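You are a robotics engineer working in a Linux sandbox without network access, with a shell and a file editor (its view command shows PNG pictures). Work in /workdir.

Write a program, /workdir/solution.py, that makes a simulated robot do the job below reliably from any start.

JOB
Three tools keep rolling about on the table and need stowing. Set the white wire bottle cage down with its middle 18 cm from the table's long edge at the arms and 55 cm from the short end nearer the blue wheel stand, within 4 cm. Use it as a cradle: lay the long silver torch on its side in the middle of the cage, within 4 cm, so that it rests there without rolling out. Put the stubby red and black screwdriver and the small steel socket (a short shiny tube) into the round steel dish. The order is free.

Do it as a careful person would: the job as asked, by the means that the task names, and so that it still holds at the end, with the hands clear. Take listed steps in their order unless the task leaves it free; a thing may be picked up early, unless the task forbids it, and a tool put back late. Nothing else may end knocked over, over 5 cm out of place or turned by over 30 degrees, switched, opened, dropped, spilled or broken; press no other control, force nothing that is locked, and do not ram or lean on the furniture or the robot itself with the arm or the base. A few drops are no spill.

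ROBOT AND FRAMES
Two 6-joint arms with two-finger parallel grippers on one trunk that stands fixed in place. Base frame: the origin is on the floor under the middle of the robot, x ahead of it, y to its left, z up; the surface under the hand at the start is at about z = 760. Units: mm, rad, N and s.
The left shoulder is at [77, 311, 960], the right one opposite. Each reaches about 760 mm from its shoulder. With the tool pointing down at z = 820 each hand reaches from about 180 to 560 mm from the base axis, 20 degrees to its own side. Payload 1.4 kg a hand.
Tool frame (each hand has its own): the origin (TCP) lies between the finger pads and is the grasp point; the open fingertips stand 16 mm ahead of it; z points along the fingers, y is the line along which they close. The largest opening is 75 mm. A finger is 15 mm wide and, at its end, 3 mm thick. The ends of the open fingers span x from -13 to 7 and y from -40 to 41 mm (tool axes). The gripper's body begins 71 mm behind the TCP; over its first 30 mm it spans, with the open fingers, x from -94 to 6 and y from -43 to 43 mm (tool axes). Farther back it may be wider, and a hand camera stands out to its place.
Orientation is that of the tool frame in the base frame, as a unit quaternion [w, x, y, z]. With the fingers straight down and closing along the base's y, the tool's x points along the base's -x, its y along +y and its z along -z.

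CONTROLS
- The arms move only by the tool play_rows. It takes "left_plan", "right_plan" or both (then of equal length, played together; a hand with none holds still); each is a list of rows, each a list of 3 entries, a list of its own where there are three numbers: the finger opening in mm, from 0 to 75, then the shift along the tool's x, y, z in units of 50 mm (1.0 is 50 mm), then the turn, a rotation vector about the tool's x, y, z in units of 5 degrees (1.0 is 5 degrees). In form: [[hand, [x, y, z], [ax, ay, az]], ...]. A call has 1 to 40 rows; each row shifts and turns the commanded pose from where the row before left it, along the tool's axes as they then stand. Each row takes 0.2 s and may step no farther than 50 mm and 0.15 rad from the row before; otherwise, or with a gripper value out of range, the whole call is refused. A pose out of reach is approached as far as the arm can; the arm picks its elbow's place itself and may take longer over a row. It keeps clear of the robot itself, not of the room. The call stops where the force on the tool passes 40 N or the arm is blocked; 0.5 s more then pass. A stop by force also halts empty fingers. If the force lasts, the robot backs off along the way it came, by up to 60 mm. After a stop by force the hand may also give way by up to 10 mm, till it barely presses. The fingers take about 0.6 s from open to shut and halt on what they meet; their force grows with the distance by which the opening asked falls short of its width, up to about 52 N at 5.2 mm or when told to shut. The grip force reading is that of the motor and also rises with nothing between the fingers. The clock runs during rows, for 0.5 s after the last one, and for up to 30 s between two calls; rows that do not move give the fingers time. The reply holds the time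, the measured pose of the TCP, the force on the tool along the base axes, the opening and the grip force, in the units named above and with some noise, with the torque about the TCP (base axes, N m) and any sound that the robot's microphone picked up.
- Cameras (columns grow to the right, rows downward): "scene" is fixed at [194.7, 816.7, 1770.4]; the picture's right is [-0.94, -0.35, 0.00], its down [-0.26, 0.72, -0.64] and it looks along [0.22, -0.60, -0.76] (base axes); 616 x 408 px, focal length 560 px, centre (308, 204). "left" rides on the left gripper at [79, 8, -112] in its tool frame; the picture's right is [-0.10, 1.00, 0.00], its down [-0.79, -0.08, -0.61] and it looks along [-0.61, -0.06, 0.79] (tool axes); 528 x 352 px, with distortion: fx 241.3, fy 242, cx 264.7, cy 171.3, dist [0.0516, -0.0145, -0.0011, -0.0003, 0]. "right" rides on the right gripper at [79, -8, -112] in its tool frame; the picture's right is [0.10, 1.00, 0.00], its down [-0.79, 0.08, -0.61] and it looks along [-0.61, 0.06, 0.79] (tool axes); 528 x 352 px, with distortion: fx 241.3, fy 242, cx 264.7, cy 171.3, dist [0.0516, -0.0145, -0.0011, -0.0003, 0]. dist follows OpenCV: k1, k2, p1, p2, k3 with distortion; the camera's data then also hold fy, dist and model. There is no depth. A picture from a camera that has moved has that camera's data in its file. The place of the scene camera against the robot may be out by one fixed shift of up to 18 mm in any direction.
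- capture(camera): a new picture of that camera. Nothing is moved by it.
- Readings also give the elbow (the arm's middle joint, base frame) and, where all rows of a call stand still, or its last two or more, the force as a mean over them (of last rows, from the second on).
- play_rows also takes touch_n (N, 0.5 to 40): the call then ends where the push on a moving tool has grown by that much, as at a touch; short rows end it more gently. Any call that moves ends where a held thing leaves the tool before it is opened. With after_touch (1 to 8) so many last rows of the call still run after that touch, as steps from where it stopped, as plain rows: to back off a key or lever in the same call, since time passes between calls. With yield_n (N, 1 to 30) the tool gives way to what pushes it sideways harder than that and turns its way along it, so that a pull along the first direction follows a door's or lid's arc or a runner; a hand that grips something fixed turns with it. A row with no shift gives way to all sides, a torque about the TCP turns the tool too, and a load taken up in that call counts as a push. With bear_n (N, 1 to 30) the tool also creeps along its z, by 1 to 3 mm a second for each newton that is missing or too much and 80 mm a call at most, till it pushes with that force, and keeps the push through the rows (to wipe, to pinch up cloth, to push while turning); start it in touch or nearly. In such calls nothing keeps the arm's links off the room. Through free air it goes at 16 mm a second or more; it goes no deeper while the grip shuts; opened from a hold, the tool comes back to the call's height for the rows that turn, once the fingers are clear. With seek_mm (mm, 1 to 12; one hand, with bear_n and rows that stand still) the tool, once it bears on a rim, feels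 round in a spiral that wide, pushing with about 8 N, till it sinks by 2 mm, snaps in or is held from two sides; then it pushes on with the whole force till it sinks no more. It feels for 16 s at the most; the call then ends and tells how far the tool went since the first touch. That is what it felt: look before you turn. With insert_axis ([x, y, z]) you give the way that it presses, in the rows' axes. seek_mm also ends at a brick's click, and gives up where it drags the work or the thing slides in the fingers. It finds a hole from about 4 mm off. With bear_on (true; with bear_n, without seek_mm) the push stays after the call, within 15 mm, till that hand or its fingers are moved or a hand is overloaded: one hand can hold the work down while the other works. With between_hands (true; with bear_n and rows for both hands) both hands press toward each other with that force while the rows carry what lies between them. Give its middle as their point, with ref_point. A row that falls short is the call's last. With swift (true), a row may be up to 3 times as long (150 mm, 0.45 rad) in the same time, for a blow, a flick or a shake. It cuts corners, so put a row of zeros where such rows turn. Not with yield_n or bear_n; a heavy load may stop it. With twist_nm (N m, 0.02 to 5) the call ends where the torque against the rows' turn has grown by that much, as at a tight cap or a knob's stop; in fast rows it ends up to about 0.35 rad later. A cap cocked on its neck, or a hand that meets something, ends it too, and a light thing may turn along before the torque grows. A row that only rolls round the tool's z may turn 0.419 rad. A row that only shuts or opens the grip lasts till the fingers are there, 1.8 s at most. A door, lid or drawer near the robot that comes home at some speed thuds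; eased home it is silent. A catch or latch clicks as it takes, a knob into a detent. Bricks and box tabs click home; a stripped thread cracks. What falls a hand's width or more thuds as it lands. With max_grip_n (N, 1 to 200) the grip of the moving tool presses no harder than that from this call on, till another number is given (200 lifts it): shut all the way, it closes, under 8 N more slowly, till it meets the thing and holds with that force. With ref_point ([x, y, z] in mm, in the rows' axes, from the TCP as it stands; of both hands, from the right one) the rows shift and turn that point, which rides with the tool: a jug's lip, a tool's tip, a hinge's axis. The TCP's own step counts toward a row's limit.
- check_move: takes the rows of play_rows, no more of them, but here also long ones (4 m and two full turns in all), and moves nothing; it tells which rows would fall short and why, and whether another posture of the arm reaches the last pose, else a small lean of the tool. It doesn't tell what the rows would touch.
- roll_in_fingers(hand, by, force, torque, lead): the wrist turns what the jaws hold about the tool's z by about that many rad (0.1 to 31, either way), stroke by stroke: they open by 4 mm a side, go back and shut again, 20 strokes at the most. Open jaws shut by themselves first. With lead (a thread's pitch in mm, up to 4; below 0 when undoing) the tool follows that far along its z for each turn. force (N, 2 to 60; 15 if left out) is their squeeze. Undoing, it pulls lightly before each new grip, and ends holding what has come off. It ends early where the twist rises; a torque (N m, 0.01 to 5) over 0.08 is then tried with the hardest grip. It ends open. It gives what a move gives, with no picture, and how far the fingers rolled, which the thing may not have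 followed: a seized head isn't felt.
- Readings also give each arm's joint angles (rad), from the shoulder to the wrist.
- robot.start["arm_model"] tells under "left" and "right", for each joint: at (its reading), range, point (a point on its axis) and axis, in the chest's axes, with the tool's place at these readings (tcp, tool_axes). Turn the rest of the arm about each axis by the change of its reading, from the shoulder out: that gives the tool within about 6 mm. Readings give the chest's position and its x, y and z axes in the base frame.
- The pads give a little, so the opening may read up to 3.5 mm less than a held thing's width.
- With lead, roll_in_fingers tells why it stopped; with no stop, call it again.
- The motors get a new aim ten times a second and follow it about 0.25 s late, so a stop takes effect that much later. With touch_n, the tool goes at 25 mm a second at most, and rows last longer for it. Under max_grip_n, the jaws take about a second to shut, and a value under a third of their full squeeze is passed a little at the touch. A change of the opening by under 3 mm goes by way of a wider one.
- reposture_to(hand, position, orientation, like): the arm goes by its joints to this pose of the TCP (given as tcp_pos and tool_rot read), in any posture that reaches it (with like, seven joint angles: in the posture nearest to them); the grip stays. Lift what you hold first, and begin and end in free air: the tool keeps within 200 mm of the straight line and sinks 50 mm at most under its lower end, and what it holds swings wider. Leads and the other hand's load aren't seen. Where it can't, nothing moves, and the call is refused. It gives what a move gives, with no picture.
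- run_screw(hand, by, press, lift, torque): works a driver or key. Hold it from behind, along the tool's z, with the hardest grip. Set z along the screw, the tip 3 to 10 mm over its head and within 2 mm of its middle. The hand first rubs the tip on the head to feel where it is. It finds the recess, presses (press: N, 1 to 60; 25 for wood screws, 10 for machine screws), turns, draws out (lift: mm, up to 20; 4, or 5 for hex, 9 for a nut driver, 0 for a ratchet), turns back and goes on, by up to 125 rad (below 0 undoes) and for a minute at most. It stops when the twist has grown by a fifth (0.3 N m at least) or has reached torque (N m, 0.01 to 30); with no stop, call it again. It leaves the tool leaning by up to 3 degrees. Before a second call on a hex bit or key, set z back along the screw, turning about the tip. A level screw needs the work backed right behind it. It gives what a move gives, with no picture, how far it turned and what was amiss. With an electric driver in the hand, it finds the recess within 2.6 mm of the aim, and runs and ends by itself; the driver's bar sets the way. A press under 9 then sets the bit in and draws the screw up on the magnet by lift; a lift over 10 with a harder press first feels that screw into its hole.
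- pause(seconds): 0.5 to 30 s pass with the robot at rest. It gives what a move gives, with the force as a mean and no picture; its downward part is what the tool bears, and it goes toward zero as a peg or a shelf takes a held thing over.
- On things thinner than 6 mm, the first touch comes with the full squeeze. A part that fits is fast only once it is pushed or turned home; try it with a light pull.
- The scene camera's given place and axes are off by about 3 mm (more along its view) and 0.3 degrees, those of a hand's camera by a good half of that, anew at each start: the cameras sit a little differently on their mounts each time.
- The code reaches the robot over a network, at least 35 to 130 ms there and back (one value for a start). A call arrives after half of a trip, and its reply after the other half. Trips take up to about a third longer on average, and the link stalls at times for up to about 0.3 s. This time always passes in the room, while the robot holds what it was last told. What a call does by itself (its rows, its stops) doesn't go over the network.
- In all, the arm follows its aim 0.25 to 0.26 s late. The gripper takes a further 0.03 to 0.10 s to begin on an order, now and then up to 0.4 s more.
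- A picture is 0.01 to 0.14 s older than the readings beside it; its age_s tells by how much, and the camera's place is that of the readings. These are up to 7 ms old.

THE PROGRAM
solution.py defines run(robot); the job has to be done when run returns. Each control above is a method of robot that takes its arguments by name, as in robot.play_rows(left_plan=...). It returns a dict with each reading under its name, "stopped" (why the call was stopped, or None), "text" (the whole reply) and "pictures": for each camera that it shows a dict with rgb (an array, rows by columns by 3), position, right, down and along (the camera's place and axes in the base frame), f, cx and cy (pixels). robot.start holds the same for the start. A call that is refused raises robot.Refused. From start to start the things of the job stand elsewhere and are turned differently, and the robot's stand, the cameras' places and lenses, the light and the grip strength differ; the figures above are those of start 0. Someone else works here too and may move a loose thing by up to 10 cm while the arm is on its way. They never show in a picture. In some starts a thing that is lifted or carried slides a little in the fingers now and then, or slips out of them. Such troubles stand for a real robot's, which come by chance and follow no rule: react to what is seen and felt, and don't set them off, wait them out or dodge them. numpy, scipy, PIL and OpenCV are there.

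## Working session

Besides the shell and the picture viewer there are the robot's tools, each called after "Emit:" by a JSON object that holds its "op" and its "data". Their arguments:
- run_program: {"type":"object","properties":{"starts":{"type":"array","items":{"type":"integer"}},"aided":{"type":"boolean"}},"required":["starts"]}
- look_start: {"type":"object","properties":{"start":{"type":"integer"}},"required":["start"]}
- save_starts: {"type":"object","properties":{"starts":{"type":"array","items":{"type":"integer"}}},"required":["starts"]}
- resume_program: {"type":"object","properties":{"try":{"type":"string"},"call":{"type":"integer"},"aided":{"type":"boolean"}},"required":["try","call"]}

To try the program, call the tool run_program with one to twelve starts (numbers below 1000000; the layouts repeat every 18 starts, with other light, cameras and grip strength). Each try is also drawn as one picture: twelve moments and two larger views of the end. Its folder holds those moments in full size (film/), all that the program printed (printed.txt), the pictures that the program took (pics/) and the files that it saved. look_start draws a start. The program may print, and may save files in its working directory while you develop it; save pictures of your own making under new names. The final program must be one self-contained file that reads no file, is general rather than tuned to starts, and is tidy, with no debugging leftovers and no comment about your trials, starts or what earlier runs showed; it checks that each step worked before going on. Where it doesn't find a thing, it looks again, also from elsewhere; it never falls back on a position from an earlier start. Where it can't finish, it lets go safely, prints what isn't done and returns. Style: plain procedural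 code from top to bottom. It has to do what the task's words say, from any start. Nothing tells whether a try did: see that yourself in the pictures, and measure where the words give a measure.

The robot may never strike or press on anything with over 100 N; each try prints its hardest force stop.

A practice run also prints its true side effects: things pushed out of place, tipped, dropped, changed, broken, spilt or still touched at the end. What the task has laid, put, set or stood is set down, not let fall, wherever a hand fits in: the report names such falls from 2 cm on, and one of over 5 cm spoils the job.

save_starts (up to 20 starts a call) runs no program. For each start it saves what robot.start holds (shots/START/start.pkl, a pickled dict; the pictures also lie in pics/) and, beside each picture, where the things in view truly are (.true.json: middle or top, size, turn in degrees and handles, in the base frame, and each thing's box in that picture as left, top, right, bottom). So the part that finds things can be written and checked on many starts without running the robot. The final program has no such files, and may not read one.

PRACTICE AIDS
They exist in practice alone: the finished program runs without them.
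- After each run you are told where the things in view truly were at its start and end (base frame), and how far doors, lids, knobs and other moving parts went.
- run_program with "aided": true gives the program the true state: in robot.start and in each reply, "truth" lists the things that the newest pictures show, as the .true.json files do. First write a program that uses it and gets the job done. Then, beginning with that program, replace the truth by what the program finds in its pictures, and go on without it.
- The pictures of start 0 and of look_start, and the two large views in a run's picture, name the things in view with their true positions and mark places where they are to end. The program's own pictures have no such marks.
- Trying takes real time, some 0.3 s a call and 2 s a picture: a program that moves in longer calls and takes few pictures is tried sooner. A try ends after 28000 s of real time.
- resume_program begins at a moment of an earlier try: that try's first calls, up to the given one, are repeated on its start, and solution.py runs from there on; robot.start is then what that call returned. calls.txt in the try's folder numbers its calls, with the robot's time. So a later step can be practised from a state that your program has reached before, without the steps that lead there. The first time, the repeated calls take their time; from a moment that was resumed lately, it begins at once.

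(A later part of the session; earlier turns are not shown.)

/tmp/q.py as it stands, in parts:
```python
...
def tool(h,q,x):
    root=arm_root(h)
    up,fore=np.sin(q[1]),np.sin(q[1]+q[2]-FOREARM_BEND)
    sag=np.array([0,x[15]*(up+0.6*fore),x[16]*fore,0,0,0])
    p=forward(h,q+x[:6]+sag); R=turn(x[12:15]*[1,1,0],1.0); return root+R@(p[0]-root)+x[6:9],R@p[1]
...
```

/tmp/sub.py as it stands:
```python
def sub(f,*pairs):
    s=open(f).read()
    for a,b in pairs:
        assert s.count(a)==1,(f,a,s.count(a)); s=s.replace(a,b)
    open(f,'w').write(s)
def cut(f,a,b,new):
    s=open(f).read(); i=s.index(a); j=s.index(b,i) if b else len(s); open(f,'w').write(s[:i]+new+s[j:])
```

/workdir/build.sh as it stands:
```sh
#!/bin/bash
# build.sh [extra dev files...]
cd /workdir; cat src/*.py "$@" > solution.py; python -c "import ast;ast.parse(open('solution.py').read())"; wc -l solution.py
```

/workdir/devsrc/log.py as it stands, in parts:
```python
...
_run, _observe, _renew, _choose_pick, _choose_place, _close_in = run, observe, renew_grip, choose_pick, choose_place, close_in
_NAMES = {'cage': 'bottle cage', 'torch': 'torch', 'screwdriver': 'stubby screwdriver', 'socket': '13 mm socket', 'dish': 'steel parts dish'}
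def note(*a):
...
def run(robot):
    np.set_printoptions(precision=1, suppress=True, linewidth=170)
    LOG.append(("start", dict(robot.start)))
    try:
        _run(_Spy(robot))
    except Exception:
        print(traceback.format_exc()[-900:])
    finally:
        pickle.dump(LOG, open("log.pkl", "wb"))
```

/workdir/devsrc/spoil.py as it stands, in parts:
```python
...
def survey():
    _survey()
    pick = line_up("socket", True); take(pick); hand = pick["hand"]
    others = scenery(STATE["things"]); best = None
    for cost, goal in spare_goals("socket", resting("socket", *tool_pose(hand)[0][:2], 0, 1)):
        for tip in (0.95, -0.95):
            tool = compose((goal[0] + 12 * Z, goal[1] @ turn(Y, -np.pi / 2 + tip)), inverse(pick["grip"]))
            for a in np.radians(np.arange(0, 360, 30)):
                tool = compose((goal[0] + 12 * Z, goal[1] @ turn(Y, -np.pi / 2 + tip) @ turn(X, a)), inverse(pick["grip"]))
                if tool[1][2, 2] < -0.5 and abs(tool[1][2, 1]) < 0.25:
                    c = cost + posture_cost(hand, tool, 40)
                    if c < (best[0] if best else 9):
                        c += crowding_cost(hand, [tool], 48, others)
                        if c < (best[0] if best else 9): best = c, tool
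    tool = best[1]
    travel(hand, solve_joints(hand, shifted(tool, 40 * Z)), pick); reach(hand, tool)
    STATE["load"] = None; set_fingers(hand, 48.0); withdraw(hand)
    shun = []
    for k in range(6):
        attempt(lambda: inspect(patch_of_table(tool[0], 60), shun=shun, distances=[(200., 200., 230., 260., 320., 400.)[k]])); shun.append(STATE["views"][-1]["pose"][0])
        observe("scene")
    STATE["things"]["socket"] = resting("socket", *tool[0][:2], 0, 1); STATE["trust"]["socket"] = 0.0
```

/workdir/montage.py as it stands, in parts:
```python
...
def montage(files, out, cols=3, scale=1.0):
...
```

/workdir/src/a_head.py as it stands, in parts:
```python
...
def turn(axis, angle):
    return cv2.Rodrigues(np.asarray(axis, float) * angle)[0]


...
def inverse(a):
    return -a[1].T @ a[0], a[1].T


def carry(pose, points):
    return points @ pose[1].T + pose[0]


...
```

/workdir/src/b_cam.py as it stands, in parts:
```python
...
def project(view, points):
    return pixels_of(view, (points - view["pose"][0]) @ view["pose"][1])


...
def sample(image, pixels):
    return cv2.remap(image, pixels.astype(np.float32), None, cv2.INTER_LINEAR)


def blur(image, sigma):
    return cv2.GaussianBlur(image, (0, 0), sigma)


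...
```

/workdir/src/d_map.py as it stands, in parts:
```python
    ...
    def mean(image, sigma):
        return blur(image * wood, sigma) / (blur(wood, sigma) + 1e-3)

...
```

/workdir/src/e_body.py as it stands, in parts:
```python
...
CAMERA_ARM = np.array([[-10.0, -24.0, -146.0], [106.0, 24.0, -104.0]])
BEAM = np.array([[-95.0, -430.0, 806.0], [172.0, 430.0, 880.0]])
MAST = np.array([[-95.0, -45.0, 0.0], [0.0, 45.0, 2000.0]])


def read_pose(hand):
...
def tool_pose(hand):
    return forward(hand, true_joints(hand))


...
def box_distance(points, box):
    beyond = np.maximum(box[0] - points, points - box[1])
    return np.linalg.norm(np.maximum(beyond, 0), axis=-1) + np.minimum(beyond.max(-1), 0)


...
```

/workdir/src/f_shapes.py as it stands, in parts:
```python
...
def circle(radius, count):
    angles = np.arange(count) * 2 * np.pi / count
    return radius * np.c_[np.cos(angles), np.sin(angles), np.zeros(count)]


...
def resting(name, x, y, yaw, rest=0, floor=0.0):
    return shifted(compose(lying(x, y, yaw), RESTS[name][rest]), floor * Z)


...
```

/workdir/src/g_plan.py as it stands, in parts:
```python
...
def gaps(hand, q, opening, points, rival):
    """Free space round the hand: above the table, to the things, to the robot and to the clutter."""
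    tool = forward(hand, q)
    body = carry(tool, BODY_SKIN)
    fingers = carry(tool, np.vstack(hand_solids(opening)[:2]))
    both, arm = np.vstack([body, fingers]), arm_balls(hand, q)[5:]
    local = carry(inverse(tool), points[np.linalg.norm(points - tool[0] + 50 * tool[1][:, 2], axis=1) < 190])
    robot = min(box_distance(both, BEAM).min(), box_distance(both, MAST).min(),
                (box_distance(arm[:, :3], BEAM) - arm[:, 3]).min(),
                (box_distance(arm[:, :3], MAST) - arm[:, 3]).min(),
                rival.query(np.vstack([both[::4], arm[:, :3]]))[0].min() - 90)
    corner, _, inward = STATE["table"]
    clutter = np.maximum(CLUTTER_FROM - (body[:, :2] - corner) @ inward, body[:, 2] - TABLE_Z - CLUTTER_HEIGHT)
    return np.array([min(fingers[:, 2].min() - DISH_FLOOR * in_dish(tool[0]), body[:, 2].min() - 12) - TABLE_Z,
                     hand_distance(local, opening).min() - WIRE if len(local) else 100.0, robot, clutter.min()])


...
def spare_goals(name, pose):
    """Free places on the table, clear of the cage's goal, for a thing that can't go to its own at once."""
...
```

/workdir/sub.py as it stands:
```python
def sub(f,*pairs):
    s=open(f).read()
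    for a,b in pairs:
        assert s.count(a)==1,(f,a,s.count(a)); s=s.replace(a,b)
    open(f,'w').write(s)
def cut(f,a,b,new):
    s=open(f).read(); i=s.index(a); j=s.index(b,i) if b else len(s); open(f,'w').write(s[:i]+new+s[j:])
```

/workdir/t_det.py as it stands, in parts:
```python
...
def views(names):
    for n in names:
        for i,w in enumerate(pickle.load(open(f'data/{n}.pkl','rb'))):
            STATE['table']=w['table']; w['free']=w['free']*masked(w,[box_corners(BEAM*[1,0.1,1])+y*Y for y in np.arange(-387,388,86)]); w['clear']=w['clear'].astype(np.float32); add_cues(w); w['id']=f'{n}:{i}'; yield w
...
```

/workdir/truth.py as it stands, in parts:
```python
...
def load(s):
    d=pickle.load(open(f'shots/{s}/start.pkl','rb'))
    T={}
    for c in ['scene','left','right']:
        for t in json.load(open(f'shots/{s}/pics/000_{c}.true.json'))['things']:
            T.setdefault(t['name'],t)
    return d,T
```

View /workdir/v/a.png

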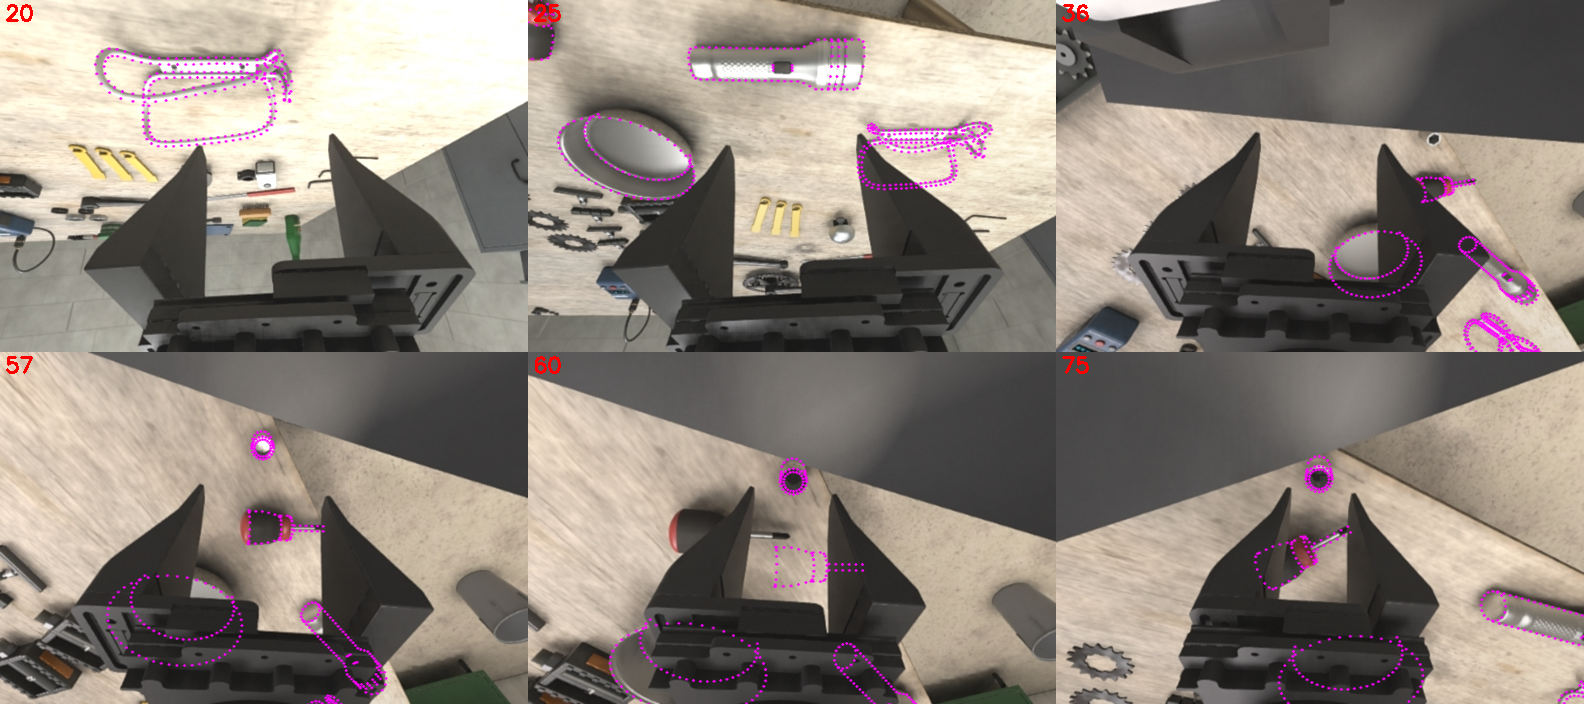

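```bash
cd /workdir; export OMP_NUM_THREADS=1; sleep 100; cat /tmp/mk.txt | cut -c1-80; cat > t_beam.py <<'E'
from t_det import *
ims=[]
def edges(w,box,im,col):
    for x,z in ((box[1,0],box[0,2]),(box[1,0],box[1,2])):
        P=np.c_[np.full(200,x),np.linspace(box[0,1],box[1,1],200),np.full(200,z)]
        ok=carry(inverse(w['pose']),P)[:,2]>30
        for p in project(w,P[ok]): cv2.circle(im,(int(p[0]*16),int(p[1]*16)),8,col,-1,cv2.LINE_AA,4)
for n,tags in (('016_start5',(3,36,57,60,75)),('015_start2',(12,))):
  for w in pickle.load(open(f'data/{n}.pkl','rb')):
    if int(w['tag'].split(':')[1]) in tags:
        im=np.ascontiguousarray(w['rgb'][:,:,::-1]); m=w['free']==0; im[m]=im[m]*0.7+np.array([0,60,0]); edges(w,BEAM,im,(0,0,255)); ims.append(cv2.resize(im,(528,352)))
montage(ims,'v/a.png',3,1.0)
E
python t_beam.py
```

```text
016_start5 78 links 246 goal err [1.21 0.72] scene [-7.35  2.49 -7.04  3.88 -0.7
016_start25 67 links 180 goal err [2.89 0.86] scene [  2.22  -6.85 -11.62   0.42
016_start17 9 links 30 goal err [ 1.47 -1.95] scene [ -3.43  -0.39 -12.45   0.15
016_start20 9 links 30 goal err [ 0.04 -3.95] scene [  4.    -3.91 -14.1    4.38
```

View /workdir/v/a.png

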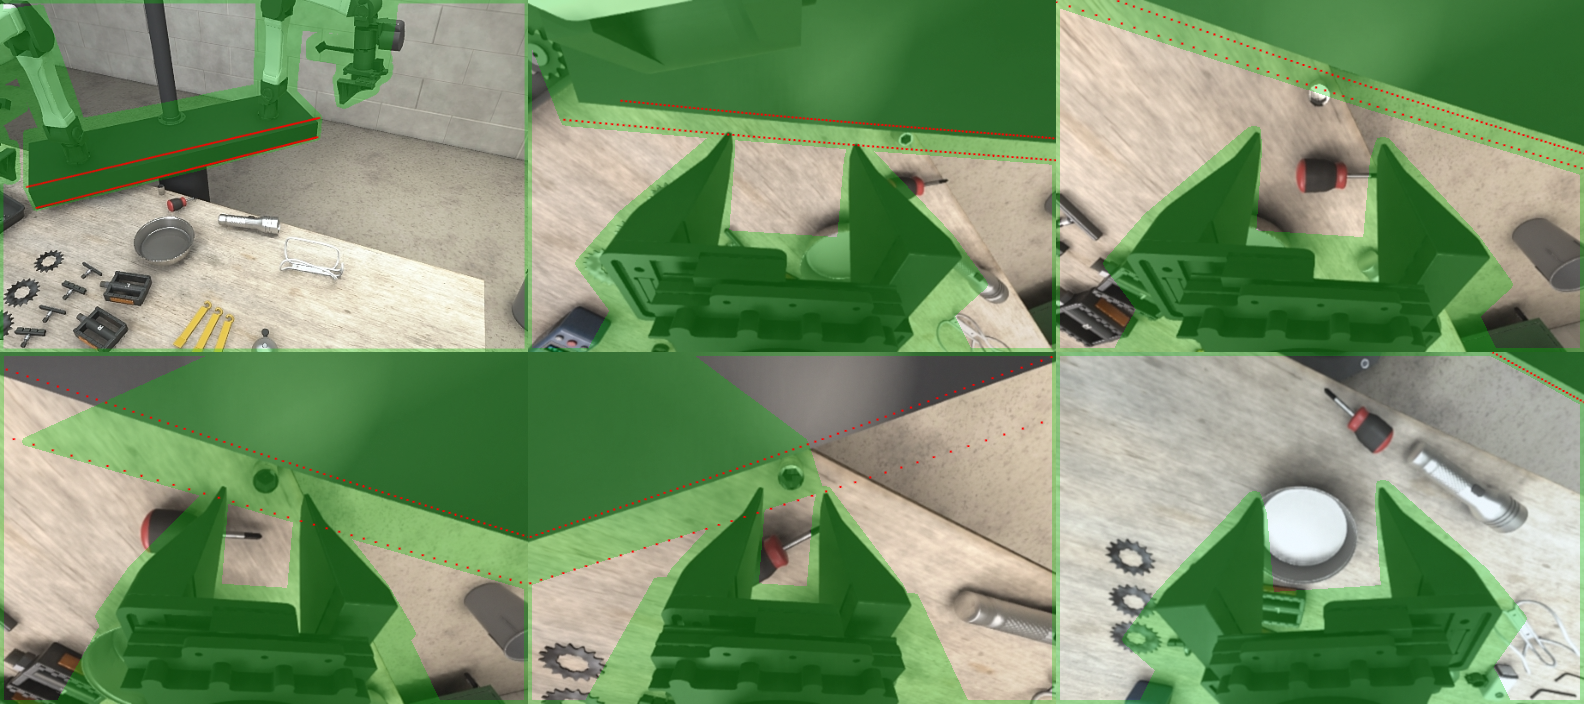

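```bash
cd /workdir; export OMP_NUM_THREADS=1; cat > t_beam2.py <<'E'
from t_det import *
xs,zs=np.arange(120,185,1.),np.arange(780,900,1.)
acc={}
for n in ('016_start5','016_start25','014_start7','014_start1','015_start14'):
  for w in pickle.load(open(f'data/{n}.pkl','rb')):
    w['pose']=w['final']; g=blur(np.log(w['rgb'].astype(np.float32).mean(2)+15),0.8); m=np.hypot(cv2.Sobel(g,-1,1,0),cv2.Sobel(g,-1,0,1)).clip(0,1.0)
    if w['camera']!='scene': m[200:]=0
    P=np.stack(np.broadcast_arrays(xs[:,None,None],np.linspace(-400,400,80)[None,None],zs[None,:,None]),-1).reshape(len(xs)*len(zs),80,3)
    ok=carry(inverse(w['pose']),P)[...,2]>40
    v=(sample(m,project(w,P))*ok).sum(1).reshape(len(xs),len(zs))
    k=(n,w['camera']=='scene'); acc[k]=acc.get(k,0)+v
ims=[]
for k,v in sorted(acc.items(),key=lambda a:a[0][::-1]):
    i,j=np.unravel_index(v.argmax(),v.shape); print(k,xs[i],zs[j])
    ims.append(cv2.cvtColor(cv2.resize((255*(v-v.min())/np.ptp(v)).astype(np.uint8).T[::-1],None,fx=3,fy=3),cv2.COLOR_GRAY2BGR))
montage(ims,'v/a.png',5,1.0)
E
python t_beam2.py
```

```text
('014_start1', False) 168.0 797.0
('014_start7', False) 163.0 792.0
('015_start14', False) 163.0 793.0
('016_start25', False) 163.0 793.0
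('016_start5', False) 167.0 805.0
('014_start1', True) 184.0 808.0
('014_start7', True) 181.0 808.0
('015_start14', True) 183.0 808.0
('016_start25', True) 184.0 819.0
('016_start5', True) 183.0 810.0
```

View /workdir/v/a.png

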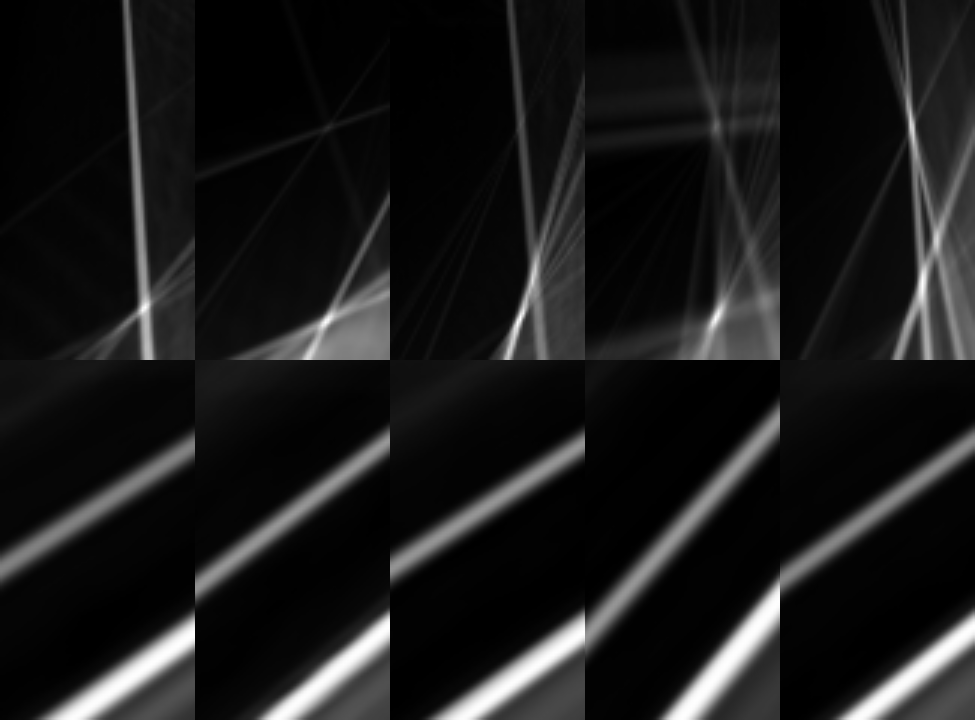

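```bash
cd /workdir; export OMP_NUM_THREADS=1; cat > t_beam3.py <<'E'
from t_det import *
ys=np.arange(380,480,1.); acc={1:0,-1:0}; back=0; xs=np.arange(-150,60,1.)
for n in [str(k) for k in range(0,18)]+['016_start5','014_start7']:
  for w in pickle.load(open(f'data/{n}.pkl','rb')):
    if w['camera']!='scene': continue
    w['pose']=w['final']; g=blur(np.log(w['rgb'].astype(np.float32).mean(2)+15),0.8); m=np.hypot(cv2.Sobel(g,-1,1,0),cv2.Sobel(g,-1,0,1)).clip(0,1.0)
    for s in (1,-1):
        P=np.stack(np.broadcast_arrays(163.,s*ys[:,None],np.linspace(795,855,20)[None]),-1); acc[s]=acc[s]+sample(m,project(w,P)).sum(1)
    P=np.stack(np.broadcast_arrays(xs[:,None],np.linspace(-250,250,40)[None],857.),-1); back=back+sample(m,project(w,P)).sum(1)
print([ys[acc[s].argmax()] for s in (1,-1)],xs[back.argmax()])
E
python t_beam3.py
```

```text
[np.float64(433.0), np.float64(431.0)] -80.0
```

```bash
cd /workdir; export OMP_NUM_THREADS=1; python - <<'E'
from sub import *
sub('src/e_body.py',
('BEAM = np.array([[-95.0, -430.0, 806.0], [172.0, 430.0, 880.0]])','BEAM = np.array([[-82.0, -434.0, 792.0], [165.0, 434.0, 858.0]])'),
('''MAST = np.array([[-95.0, -45.0, 0.0], [0.0, 45.0, 2000.0]])
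''','''MAST = np.array([[-95.0, -45.0, 0.0], [0.0, 45.0, 2000.0]])
ARM_FEET = [np.array([[15.0, y - 45, 858.0], [105.0, y + 45, 1000.0]]) for y in (300, -300)]
'''))
sub('src/g_plan.py',
('''    robot = min(box_distance(both, BEAM).min(), box_distance(both, MAST).min(),
                (box_distance(arm[:, :3], BEAM) - arm[:, 3]).min(),
                (box_distance(arm[:, :3], MAST) - arm[:, 3]).min(),
''','''    robot = min(*[box_distance(both, box).min() for box in (BEAM, MAST, *ARM_FEET)],
                *[(box_distance(arm[:, :3], box) - arm[:, 3]).min() for box in (BEAM, MAST)],
'''))
E
cat > t_lie.py <<'E'
from t_det import *
ims=[]
for w in pickle.load(open('data/016_start25.pkl','rb')):
    t=w['truth'].get('13 mm socket')
    if t and t['tilt']>45 and not w['load']:
        c=np.array(t['centre']); p=project(w,c); r=32*w['matrix'][0,0]/((c-w['pose'][0])@w['pose'][1][:,2])
        if w['free'][int(np.clip(p[1],0,351)),int(np.clip(p[0],0,527))]:
            im=cv2.resize(cv2.getRectSubPix(np.ascontiguousarray(w['rgb'][:,:,::-1]),(int(2*r),int(2*r)),tuple(p)),(160,160),interpolation=cv2.INTER_CUBIC); cv2.putText(im,w['tag'][12:]+w['camera'][0],(2,12),0,0.42,(0,0,255),1); ims.append(im)
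montage([i for k,i in enumerate(ims)][:30],'v/a.png',8,1.0); print(t)
E
python t_lie.py
```

```text
{'name': '13 mm socket', 'centre': [425.0, -144.0, 782.0], 'size': [19.0, 18.0, 28.0], 'yaw': 47.0, 'tilt': 90, 'foot_top_z': [769.0, 795.0]}
```

View /workdir/v/a.png

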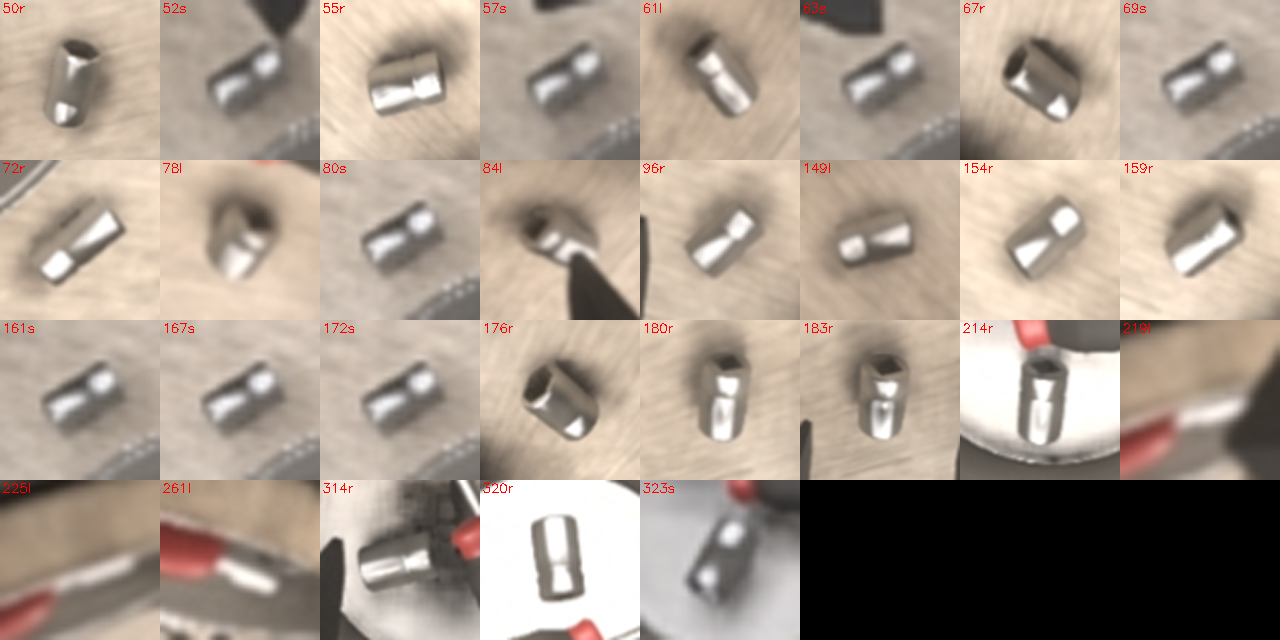

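```bash
cd /workdir; python - <<'E'
from sub import *
sub('devsrc/spoil.py',('for tip in (0.95, -0.95):','for tip in (0.78,):'),('abs(tool[1][2, 1]) < 0.25','abs(tool[1][2, 1]) < 0.6'),('goal[0] + 12 * Z, goal[1] @ turn(Y, -np.pi / 2 + tip) @','goal[0] + 16 * Z, goal[1] @ turn(Y, -np.pi / 2 + tip) @'),('if tool[1][2, 2] < -0.5','if tool[1][2, 2] < -0.4'),
('for cost, goal in spare_goals("socket", resting("socket", *tool_pose(hand)[0][:2], 0, 1)):','for cost, goal in sorted(spare_goals("socket", resting("socket", *tool_pose(hand)[0][:2], 0, 1)), key=lambda g: g[0])[:250]:'))
E
cat > devsrc/quit.py <<'E'

_survey2 = survey
def survey():
    _survey2(); raise KeyboardInterrupt if False else RuntimeError("done")
E
./build.sh devsrc/spoil.py devsrc/quit.py devsrc/log.py; sed -i 's/print(traceback.format_exc()\[-900:\])/print(traceback.format_exc()[-330:])/' devsrc/log.py; ./build.sh devsrc/spoil.py devsrc/quit.py devsrc/log.py
```

```text
1787 solution.py
1787 solution.py
```

Emit:
{"op": "run_program", "data": {"starts": [17,20,30,46,51], "aided": true}}

```text
start 17: the program ran to its end; ended at 168 s after 64 calls; force stops 0; side effects: none; picture: runs/017_start17/film.png
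truly, at the start (base frame, mm): bottle cage middle [252.0, 577.0, 794.0], turned -42.0 degrees; table front strip top [315.0, 390.0, 760.0], turned -90.0 degrees; torch middle [250.0, 350.0, 782.0], turned -90.0 degrees; stubby screwdriver middle [248.0, 35.0, 776.0], turned -121.0 degrees; parts dish top [363.0, 176.0, 774.0], turned 92.0 degrees; 13 mm socket middle [324.0, -34.0, 774.0], turned 22.0 degrees; steel parts dish middle [363.0, 176.0, 781.0], turned 92.0 degrees; worn brake pad middle [526.0, 57.0, 765.0], turned -100.0 degrees; 16-tooth sprocket middle [530.0, -60.0, 761.0], turned -90.0 degrees; left pedal spindle middle [542.0, 125.0, 772.0], turned to -0.0 degrees (shut 0.0, open 360.0); left pedal middle [530.0, 180.0, 772.0], turned -78.0 degrees; tyre lever middle [548.0, 362.0, 764.0], turned -6.0 degrees; new brake pad middle [585.0, 56.0, 765.0], turned -91.0 degrees; tyre lever middle [554.0, 399.0, 764.0], turned 1.0 degrees; tyre lever middle [560.0, 435.0, 764.0], turned 8.0 degrees; bell lever middle [526.0, 518.0, 777.0], turned to -0.0 degrees (shut 0.0, open 20.0)
truly, at the end (base frame, mm): bottle cage middle [252.0, 577.0, 794.0], turned -42.0 degrees; table front strip top [315.0, 390.0, 760.0], turned -90.0 degrees; torch middle [250.0, 350.0, 782.0], turned -90.0 degrees; stubby screwdriver middle [248.0, 35.0, 776.0], turned -121.0 degrees; parts dish top [363.0, 176.0, 774.0], turned 92.0 degrees; 13 mm socket middle [367.0, -40.0, 768.0], turned 69.0 degrees; steel parts dish middle [363.0, 176.0, 781.0], turned 92.0 degrees; left pedal middle [530.0, 180.0, 772.0], turned -78.0 degrees; derailleur cage middle [472.0, -410.0, 806.0], slid to -0.0 (shut 0.0, open 12.0); left pedal spindle middle [542.0, 125.0, 772.0],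 turned to -0.0 degrees (shut 0.0, open 360.0); worn brake pad middle [526.0, 57.0, 765.0], turned -100.0 degrees; saddle middle [479.0, -570.0, 793.0], turned -167.0 degrees; derailleur clamp band middle [486.0, -349.0, 790.0], turned to 0.0 degrees (shut 0.0, open 100.0); front derailleur middle [486.0, -376.0, 782.0], turned -90.0 degrees; new brake pad middle [585.0, 56.0, 765.0], turned -91.0 degrees; gear tray middle [491.0, -340.0, 777.0], turned 170.0 degrees
truly, parts that move: left pedal spindle turns from 0 (shut) to 360 (open) degrees: -0 at the start, -0 to -0 on the way, -0 at the end; bell lever turns from 0 (shut) to 20 (open) degrees: -0 at the start, -0 to -0 on the way, -0 at the end; derailleur cage slides from 0 (shut) to 12 (open) mm: -0 at the start, -0 to -0 on the way, -0 at the end; derailleur clamp band turns from 0 (shut) to 100 (open) degrees: 0 at the start, 0 to 0 on the way, 0 at the end; derailleur cable arm turns from 0 (shut) to 25 (open) degrees: -0 at the start, -0 to -0 on the way, -0 at the end; lamp key slides from 0 (shut) to 2 (open) mm: -0 at the start, -0 to -0 on the way, -0 at the end; right pedal spindle turns from 0 (shut) to 360 (open) degrees: -0 at the start, -0 to -0 on the way, -0 at the end
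685, in run
    attempt(survey)
    ~~~~~~~^^^^^^^^
  File "solution.py", line 1591, in attempt
    step()
    ~~~~^^
  File "solution.py", line 1728, in survey
    _survey2(); raise KeyboardInterrupt if False else RuntimeError("done")
                ^^^^^^^^^^^^^^^^^^^^^^^^^^^^^^^^^^^^^^^^^^^^^^^^^^^^^^^^^^
RuntimeError: done

start 20: the program ran to its end; ended at 131 s after 53 calls; force stops 0; side effects: none; picture: runs/017_start20/film.png
truly, at the start (base frame, mm): bottle cage middle [466.0, 554.0, 794.0], turned -118.0 degrees; table front strip top [365.0, 340.0, 760.0], turned -90.0 degrees; torch middle [286.0, 286.0, 782.0], turned 79.0 degrees; stubby screwdriver middle [265.0, 125.0, 776.0], turned -105.0 degrees; parts dish top [426.0, 118.0, 774.0], turned 174.0 degrees; 13 mm socket middle [271.0, -96.0, 774.0], turned 122.0 degrees; steel parts dish middle [426.0, 118.0, 781.0], turned 174.0 degrees; worn brake pad middle [576.0, 7.0, 765.0], turned -100.0 degrees; left pedal spindle middle [592.0, 75.0, 772.0], turned to -0.0 degrees (shut 0.0, open 360.0); 16-tooth sprocket middle [580.0, -110.0, 761.0], turned -90.0 degrees; left pedal middle [580.0, 130.0, 772.0], turned -78.0 degrees; new brake pad middle [635.0, 6.0, 765.0], turned -91.0 degrees
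truly, at the end (base frame, mm): bottle cage middle [466.0, 554.0, 794.0], turned -118.0 degrees; table front strip top [365.0, 340.0, 760.0], turned -90.0 degrees; torch middle [286.0, 286.0, 782.0], turned 79.0 degrees; stubby screwdriver middle [265.0, 125.0, 776.0], turned -105.0 degrees; parts dish top [426.0, 118.0, 774.0], turned 174.0 degrees; 13 mm socket middle [350.0, -70.0, 768.0], turned 170.0 degrees; steel parts dish middle [426.0, 118.0, 781.0], turned 174.0 degrees; derailleur cage middle [522.0, -460.0, 806.0], slid to -0.0 (shut 0.0, open 12.0); derailleur clamp band middle [536.0, -399.0, 790.0], turned to 0.0 degrees (shut 0.0, open 100.0); front derailleur middle [536.0, -426.0, 782.0], turned -90.0 degrees; saddle middle [529.0, -620.0, 793.0], turned -167.0 degrees; gear tray middle [541.0, -390.0, 777.0], turned 170.0 degrees; jockey wheel middle [524.0, -326.0, 767.0], turned -70.0 degrees; left pedal middle [580.0, 130.0, 772.0], turned -78.0 degrees; derailleur cable arm middle [618.0, -458.0, 802.0], turned to -0.0 degrees (shut 0.0, open 25.0); left pedal spindle middle [592.0, 75.0, 772.0], turned to -0.0 degrees (shut 0.0, open 360.0)
truly, parts that move: left pedal spindle turns from 0 (shut) to 360 (open) degrees: -0 at the start, -0 to -0 on the way, -0 at the end; bell lever turns from 0 (shut) to 20 (open) degrees: -0 at the start, -0 to -0 on the way, -0 at the end; derailleur cage slides from 0 (shut) to 12 (open) mm: -0 at the start, -0 to -0 on the way, -0 at the end; derailleur clamp band turns from 0 (shut) to 100 (open) degrees: 0 at the start, 0 to 0 on the way, 0 at the end; derailleur cable arm turns from 0 (shut) to 25 (open) degrees: -0 at the start, -0 to -0 on the way, -0 at the end; right pedal spindle turns from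 0 (shut) to 360 (open) degrees: -0 at the start, -0 to -0 on the way, -0 at the end; lamp key slides from 0 (shut) to 2 (open) mm: -0 at the start, -0 to -0 on the way, -0 at the end
685, in run
    attempt(survey)
    ~~~~~~~^^^^^^^^
  File "solution.py", line 1591, in attempt
    step()
    ~~~~^^
  File "solution.py", line 1728, in survey
    _survey2(); raise KeyboardInterrupt if False else RuntimeError("done")
                ^^^^^^^^^^^^^^^^^^^^^^^^^^^^^^^^^^^^^^^^^^^^^^^^^^^^^^^^^^
RuntimeError: done

start 30: the program ran to its end; ended at 115 s after 57 calls; force stops 0; side effects: none; picture: runs/017_start30/film.png
truly, at the start (base frame, mm): bottle cage middle [417.0, 572.0, 794.0], turned -88.0 degrees; table front strip top [365.0, 340.0, 760.0], turned -90.0 degrees; torch middle [281.0, 290.0, 782.0], turned -100.0 degrees; stubby screwdriver middle [287.0, 126.0, 776.0], turned 92.0 degrees; parts dish top [439.0, 122.0, 774.0], turned -176.0 degrees; 13 mm socket middle [379.0, -126.0, 774.0], turned 172.0 degrees; jockey wheel middle [524.0, -326.0, 767.0], turned -70.0 degrees; gear tray middle [541.0, -390.0, 777.0], turned 170.0 degrees; derailleur cage middle [522.0, -460.0, 806.0], slid to -0.0 (shut 0.0, open 12.0); front derailleur middle [536.0, -426.0, 782.0], turned -90.0 degrees; jockey wheel middle [594.0, -332.0, 767.0], turned -90.0 degrees; 16-tooth sprocket middle [580.0, -110.0, 761.0], turned -90.0 degrees; bell lever middle [576.0, 468.0, 777.0], turned to -0.0 degrees (shut 0.0, open 20.0); saddle middle [529.0, -620.0, 793.0], turned -167.0 degrees; steel parts dish middle [439.0, 122.0, 781.0], turned -176.0 degrees; 18-tooth sprocket middle [675.0, -100.0, 761.0], turned -70.0 degrees
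truly, at the end (base frame, mm): bottle cage middle [417.0, 572.0, 794.0], turned -88.0 degrees; table front strip top [365.0, 340.0, 760.0], turned -90.0 degrees; torch middle [281.0, 290.0, 782.0], turned -100.0 degrees; stubby screwdriver middle [287.0, 126.0, 776.0], turned 92.0 degrees; parts dish top [439.0, 122.0, 774.0], turned -176.0 degrees; 13 mm socket middle [384.0, -81.0, 768.0], turned -124.0 degrees; jockey wheel middle [524.0, -326.0, 767.0], turned -70.0 degrees; jockey wheel middle [594.0, -332.0, 767.0], turned -90.0 degrees; gear tray middle [541.0, -390.0, 777.0], turned 170.0 degrees; 16-tooth sprocket middle [580.0, -110.0, 761.0], turned -90.0 degrees; 18-tooth sprocket middle [675.0, -100.0, 761.0], turned -70.0 degrees; worn brake pad middle [576.0, 7.0, 765.0], turned -100.0 degrees; new brake pad middle [635.0, 6.0, 765.0], turned -91.0 degrees; 21-tooth sprocket middle [770.0, -90.0, 761.0], turned -50.0 degrees; worn brake pad middle [700.0, 4.0, 765.0], turned -82.0 degrees; bell lever middle [576.0, 468.0, 777.0], turned to -0.0 degrees (shut 0.0, open 20.0)
truly, parts that move: derailleur cage slides from 0 (shut) to 12 (open) mm: -0 at the start, -0 to -0 on the way, -0 at the end; bell lever turns from 0 (shut) to 20 (open) degrees: -0 at the start, -0 to -0 on the way, -0 at the end; lamp key slides from 0 (shut) to 2 (open) mm: -0 at the start, -0 to -0 on the way, -0 at the end; left pedal spindle turns from 0 (shut) to 360 (open) degrees: -0 at the start, -0 to -0 on the way, -0 at the end; derailleur clamp band turns from 0 (shut) to 100 (open) degrees: 0 at the start, 0 to 0 on the way, 0 at the end; right pedal spindle turns from 0 (shut) to 360 (open) degrees: -0 at the start, -0 to -0 on the way, -0 at the end; derailleur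 cable arm turns from 0 (shut) to 25 (open) degrees: -0 at the start, -0 to -0 on the way, -0 at the end; kickstand foot slides from 0 (shut) to 40 (open) mm: 0 at the start, 0 to 0 on the way, 0 at the end
685, in run
    attempt(survey)
    ~~~~~~~^^^^^^^^
  File "solution.py", line 1591, in attempt
    step()
    ~~~~^^
  File "solution.py", line 1728, in survey
    _survey2(); raise KeyboardInterrupt if False else RuntimeError("done")
                ^^^^^^^^^^^^^^^^^^^^^^^^^^^^^^^^^^^^^^^^^^^^^^^^^^^^^^^^^^
RuntimeError: done

start 46: the program ran to its end; ended at 113 s after 55 calls; force stops 0; side effects: none; picture: runs/017_start46/film.png
truly, at the start (base frame, mm): bottle cage middle [644.0, 88.0, 794.0], turned 84.0 degrees; table front strip top [569.0, -18.0, 760.0], turned -135.0 degrees; torch middle [453.0, -1.0, 782.0], turned -133.0 degrees; stubby screwdriver middle [354.0, -111.0, 776.0], turned -82.0 degrees; parts dish top [477.0, -194.0, 774.0], turned -135.0 degrees; 13 mm socket middle [374.0, -276.0, 774.0], turned -149.0 degrees; steel parts dish middle [477.0, -194.0, 781.0], turned -135.0 degrees; worn brake pad middle [483.0, -402.0, 765.0], turned -145.0 degrees; left pedal middle [573.0, -318.0, 772.0], turned -123.0 degrees; left pedal spindle middle [542.0, -365.0, 772.0], turned to -0.0 degrees (shut 0.0, open 360.0); 16-tooth sprocket middle [403.0, -488.0, 761.0], turned -135.0 degrees; new brake pad middle [524.0, -445.0, 765.0], turned -136.0 degrees
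truly, at the end (base frame, mm): bottle cage middle [644.0, 88.0, 794.0], turned 84.0 degrees; table front strip top [569.0, -18.0, 760.0], turned -135.0 degrees; torch middle [453.0, -1.0, 782.0], turned -133.0 degrees; stubby screwdriver middle [354.0, -111.0, 776.0], turned -82.0 degrees; parts dish top [477.0, -194.0, 774.0], turned -135.0 degrees; 13 mm socket middle [361.0, -293.0, 769.0], turned -127.0 degrees; steel parts dish middle [477.0, -194.0, 781.0], turned -135.0 degrees; 16-tooth sprocket middle [403.0, -488.0, 761.0], turned -135.0 degrees; jockey wheel middle [211.0, -601.0, 767.0], turned -115.0 degrees; left pedal middle [573.0, -318.0, 772.0], turned -123.0 degrees; worn brake pad middle [483.0, -402.0, 765.0], turned -145.0 degrees; jockey wheel middle [256.0, -655.0, 767.0], turned -135.0 degrees; 18-tooth sprocket middle [477.0, -548.0, 761.0], turned -115.0 degrees; derailleur clamp band middle [168.0, -661.0, 790.0], turned to 0.0 degrees (shut 0.0, open 100.0); tyre lever middle [714.0, -202.0, 764.0], turned -51.0 degrees; new brake pad middle [524.0, -445.0, 765.0], turned -136.0 degrees
truly, parts that move: left pedal spindle turns from 0 (shut) to 360 (open) degrees: -0 at the start, -0 to -0 on the way, -0 at the end; derailleur cage slides from 0 (shut) to 12 (open) mm: -0 at the start, -0 to -0 on the way, -0 at the end; bell lever turns from 0 (shut) to 20 (open) degrees: -0 at the start, -0 to -0 on the way, -0 at the end; right pedal spindle turns from 0 (shut) to 360 (open) degrees: -0 at the start, -0 to -0 on the way, -0 at the end; derailleur clamp band turns from 0 (shut) to 100 (open) degrees: 0 at the start, 0 to 0 on the way, 0 at the end
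685, in run
    attempt(survey)
    ~~~~~~~^^^^^^^^
  File "solution.py", line 1591, in attempt
    step()
    ~~~~^^
  File "solution.py", line 1728, in survey
    _survey2(); raise KeyboardInterrupt if False else RuntimeError("done")
                ^^^^^^^^^^^^^^^^^^^^^^^^^^^^^^^^^^^^^^^^^^^^^^^^^^^^^^^^^^
RuntimeError: done

start 51: the program ran to its end; ended at 168 s after 69 calls; force stops 0; side effects: none; picture: runs/017_start51/film.png
truly, at the start (base frame, mm): bottle cage middle [440.0, 480.0, 794.0], turned 121.0 degrees; table front strip top [365.0, 340.0, 760.0], turned -90.0 degrees; torch middle [283.0, 306.0, 782.0], turned -85.0 degrees; stubby screwdriver middle [287.0, 74.0, 776.0], turned 100.0 degrees; parts dish top [411.0, 118.0, 774.0], turned 1.0 degrees; 13 mm socket middle [442.0, 11.0, 774.0], turned 149.0 degrees; steel parts dish middle [411.0, 118.0, 781.0], turned 1.0 degrees; worn brake pad middle [576.0, 7.0, 765.0], turned -100.0 degrees; left pedal spindle middle [592.0, 75.0, 772.0], turned to -0.0 degrees (shut 0.0, open 360.0); left pedal middle [580.0, 130.0, 772.0], turned -78.0 degrees; 16-tooth sprocket middle [580.0, -110.0, 761.0], turned -90.0 degrees; new brake pad middle [635.0, 6.0, 765.0], turned -91.0 degrees
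truly, at the end (base frame, mm): bottle cage middle [440.0, 480.0, 794.0], turned 121.0 degrees; table front strip top [365.0, 340.0, 760.0], turned -90.0 degrees; torch middle [283.0, 306.0, 782.0], turned -85.0 degrees; stubby screwdriver middle [287.0, 74.0, 776.0], turned 100.0 degrees; parts dish top [411.0, 118.0, 774.0], turned 1.0 degrees; 13 mm socket middle [381.0, -94.0, 768.0], turned 59.0 degrees; steel parts dish middle [411.0, 118.0, 781.0], turned 1.0 degrees; left pedal middle [580.0, 130.0, 772.0], turned -78.0 degrees; worn brake pad middle [576.0, 7.0, 765.0], turned -100.0 degrees; derailleur cage middle [522.0, -460.0, 806.0], slid to -0.0 (shut 0.0, open 12.0); left pedal spindle middle [592.0, 75.0, 772.0], turned to -0.0 degrees (shut 0.0, open 360.0); derailleur clamp band middle [536.0, -399.0, 790.0], turned to 0.0 degrees (shut 0.0, open 100.0); front derailleur middle [536.0, -426.0, 782.0], turned -90.0 degrees; saddle middle [529.0, -620.0, 793.0], turned -167.0 degrees; gear tray middle [541.0, -390.0, 777.0], turned 170.0 degrees; new brake pad middle [635.0, 6.0, 765.0], turned -91.0 degrees
truly, parts that move: left pedal spindle turns from 0 (shut) to 360 (open) degrees: -0 at the start, -0 to -0 on the way, -0 at the end; bell lever turns from 0 (shut) to 20 (open) degrees: -0 at the start, -0 to -0 on the way, -0 at the end; derailleur cage slides from 0 (shut) to 12 (open) mm: -0 at the start, -0 to -0 on the way, -0 at the end; derailleur clamp band turns from 0 (shut) to 100 (open) degrees: 0 at the start, 0 to 0 on the way, 0 at the end; derailleur cable arm turns from 0 (shut) to 25 (open) degrees: -0 at the start, -0 to -0 on the way, -0 at the end; lamp key slides from 0 (shut) to 2 (open) mm: -0 at the start, -0 to -0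 on the way, -0 at the end; right pedal spindle turns from 0 (shut) to 360 (open) degrees: -0 at the start, -0 to -0 on the way, -0 at the end
685, in run
    attempt(survey)
    ~~~~~~~^^^^^^^^
  File "solution.py", line 1591, in attempt
    step()
    ~~~~^^
  File "solution.py", line 1728, in survey
    _survey2(); raise KeyboardInterrupt if False else RuntimeError("done")
                ^^^^^^^^^^^^^^^^^^^^^^^^^^^^^^^^^^^^^^^^^^^^^^^^^^^^^^^^^^
RuntimeError: done
```

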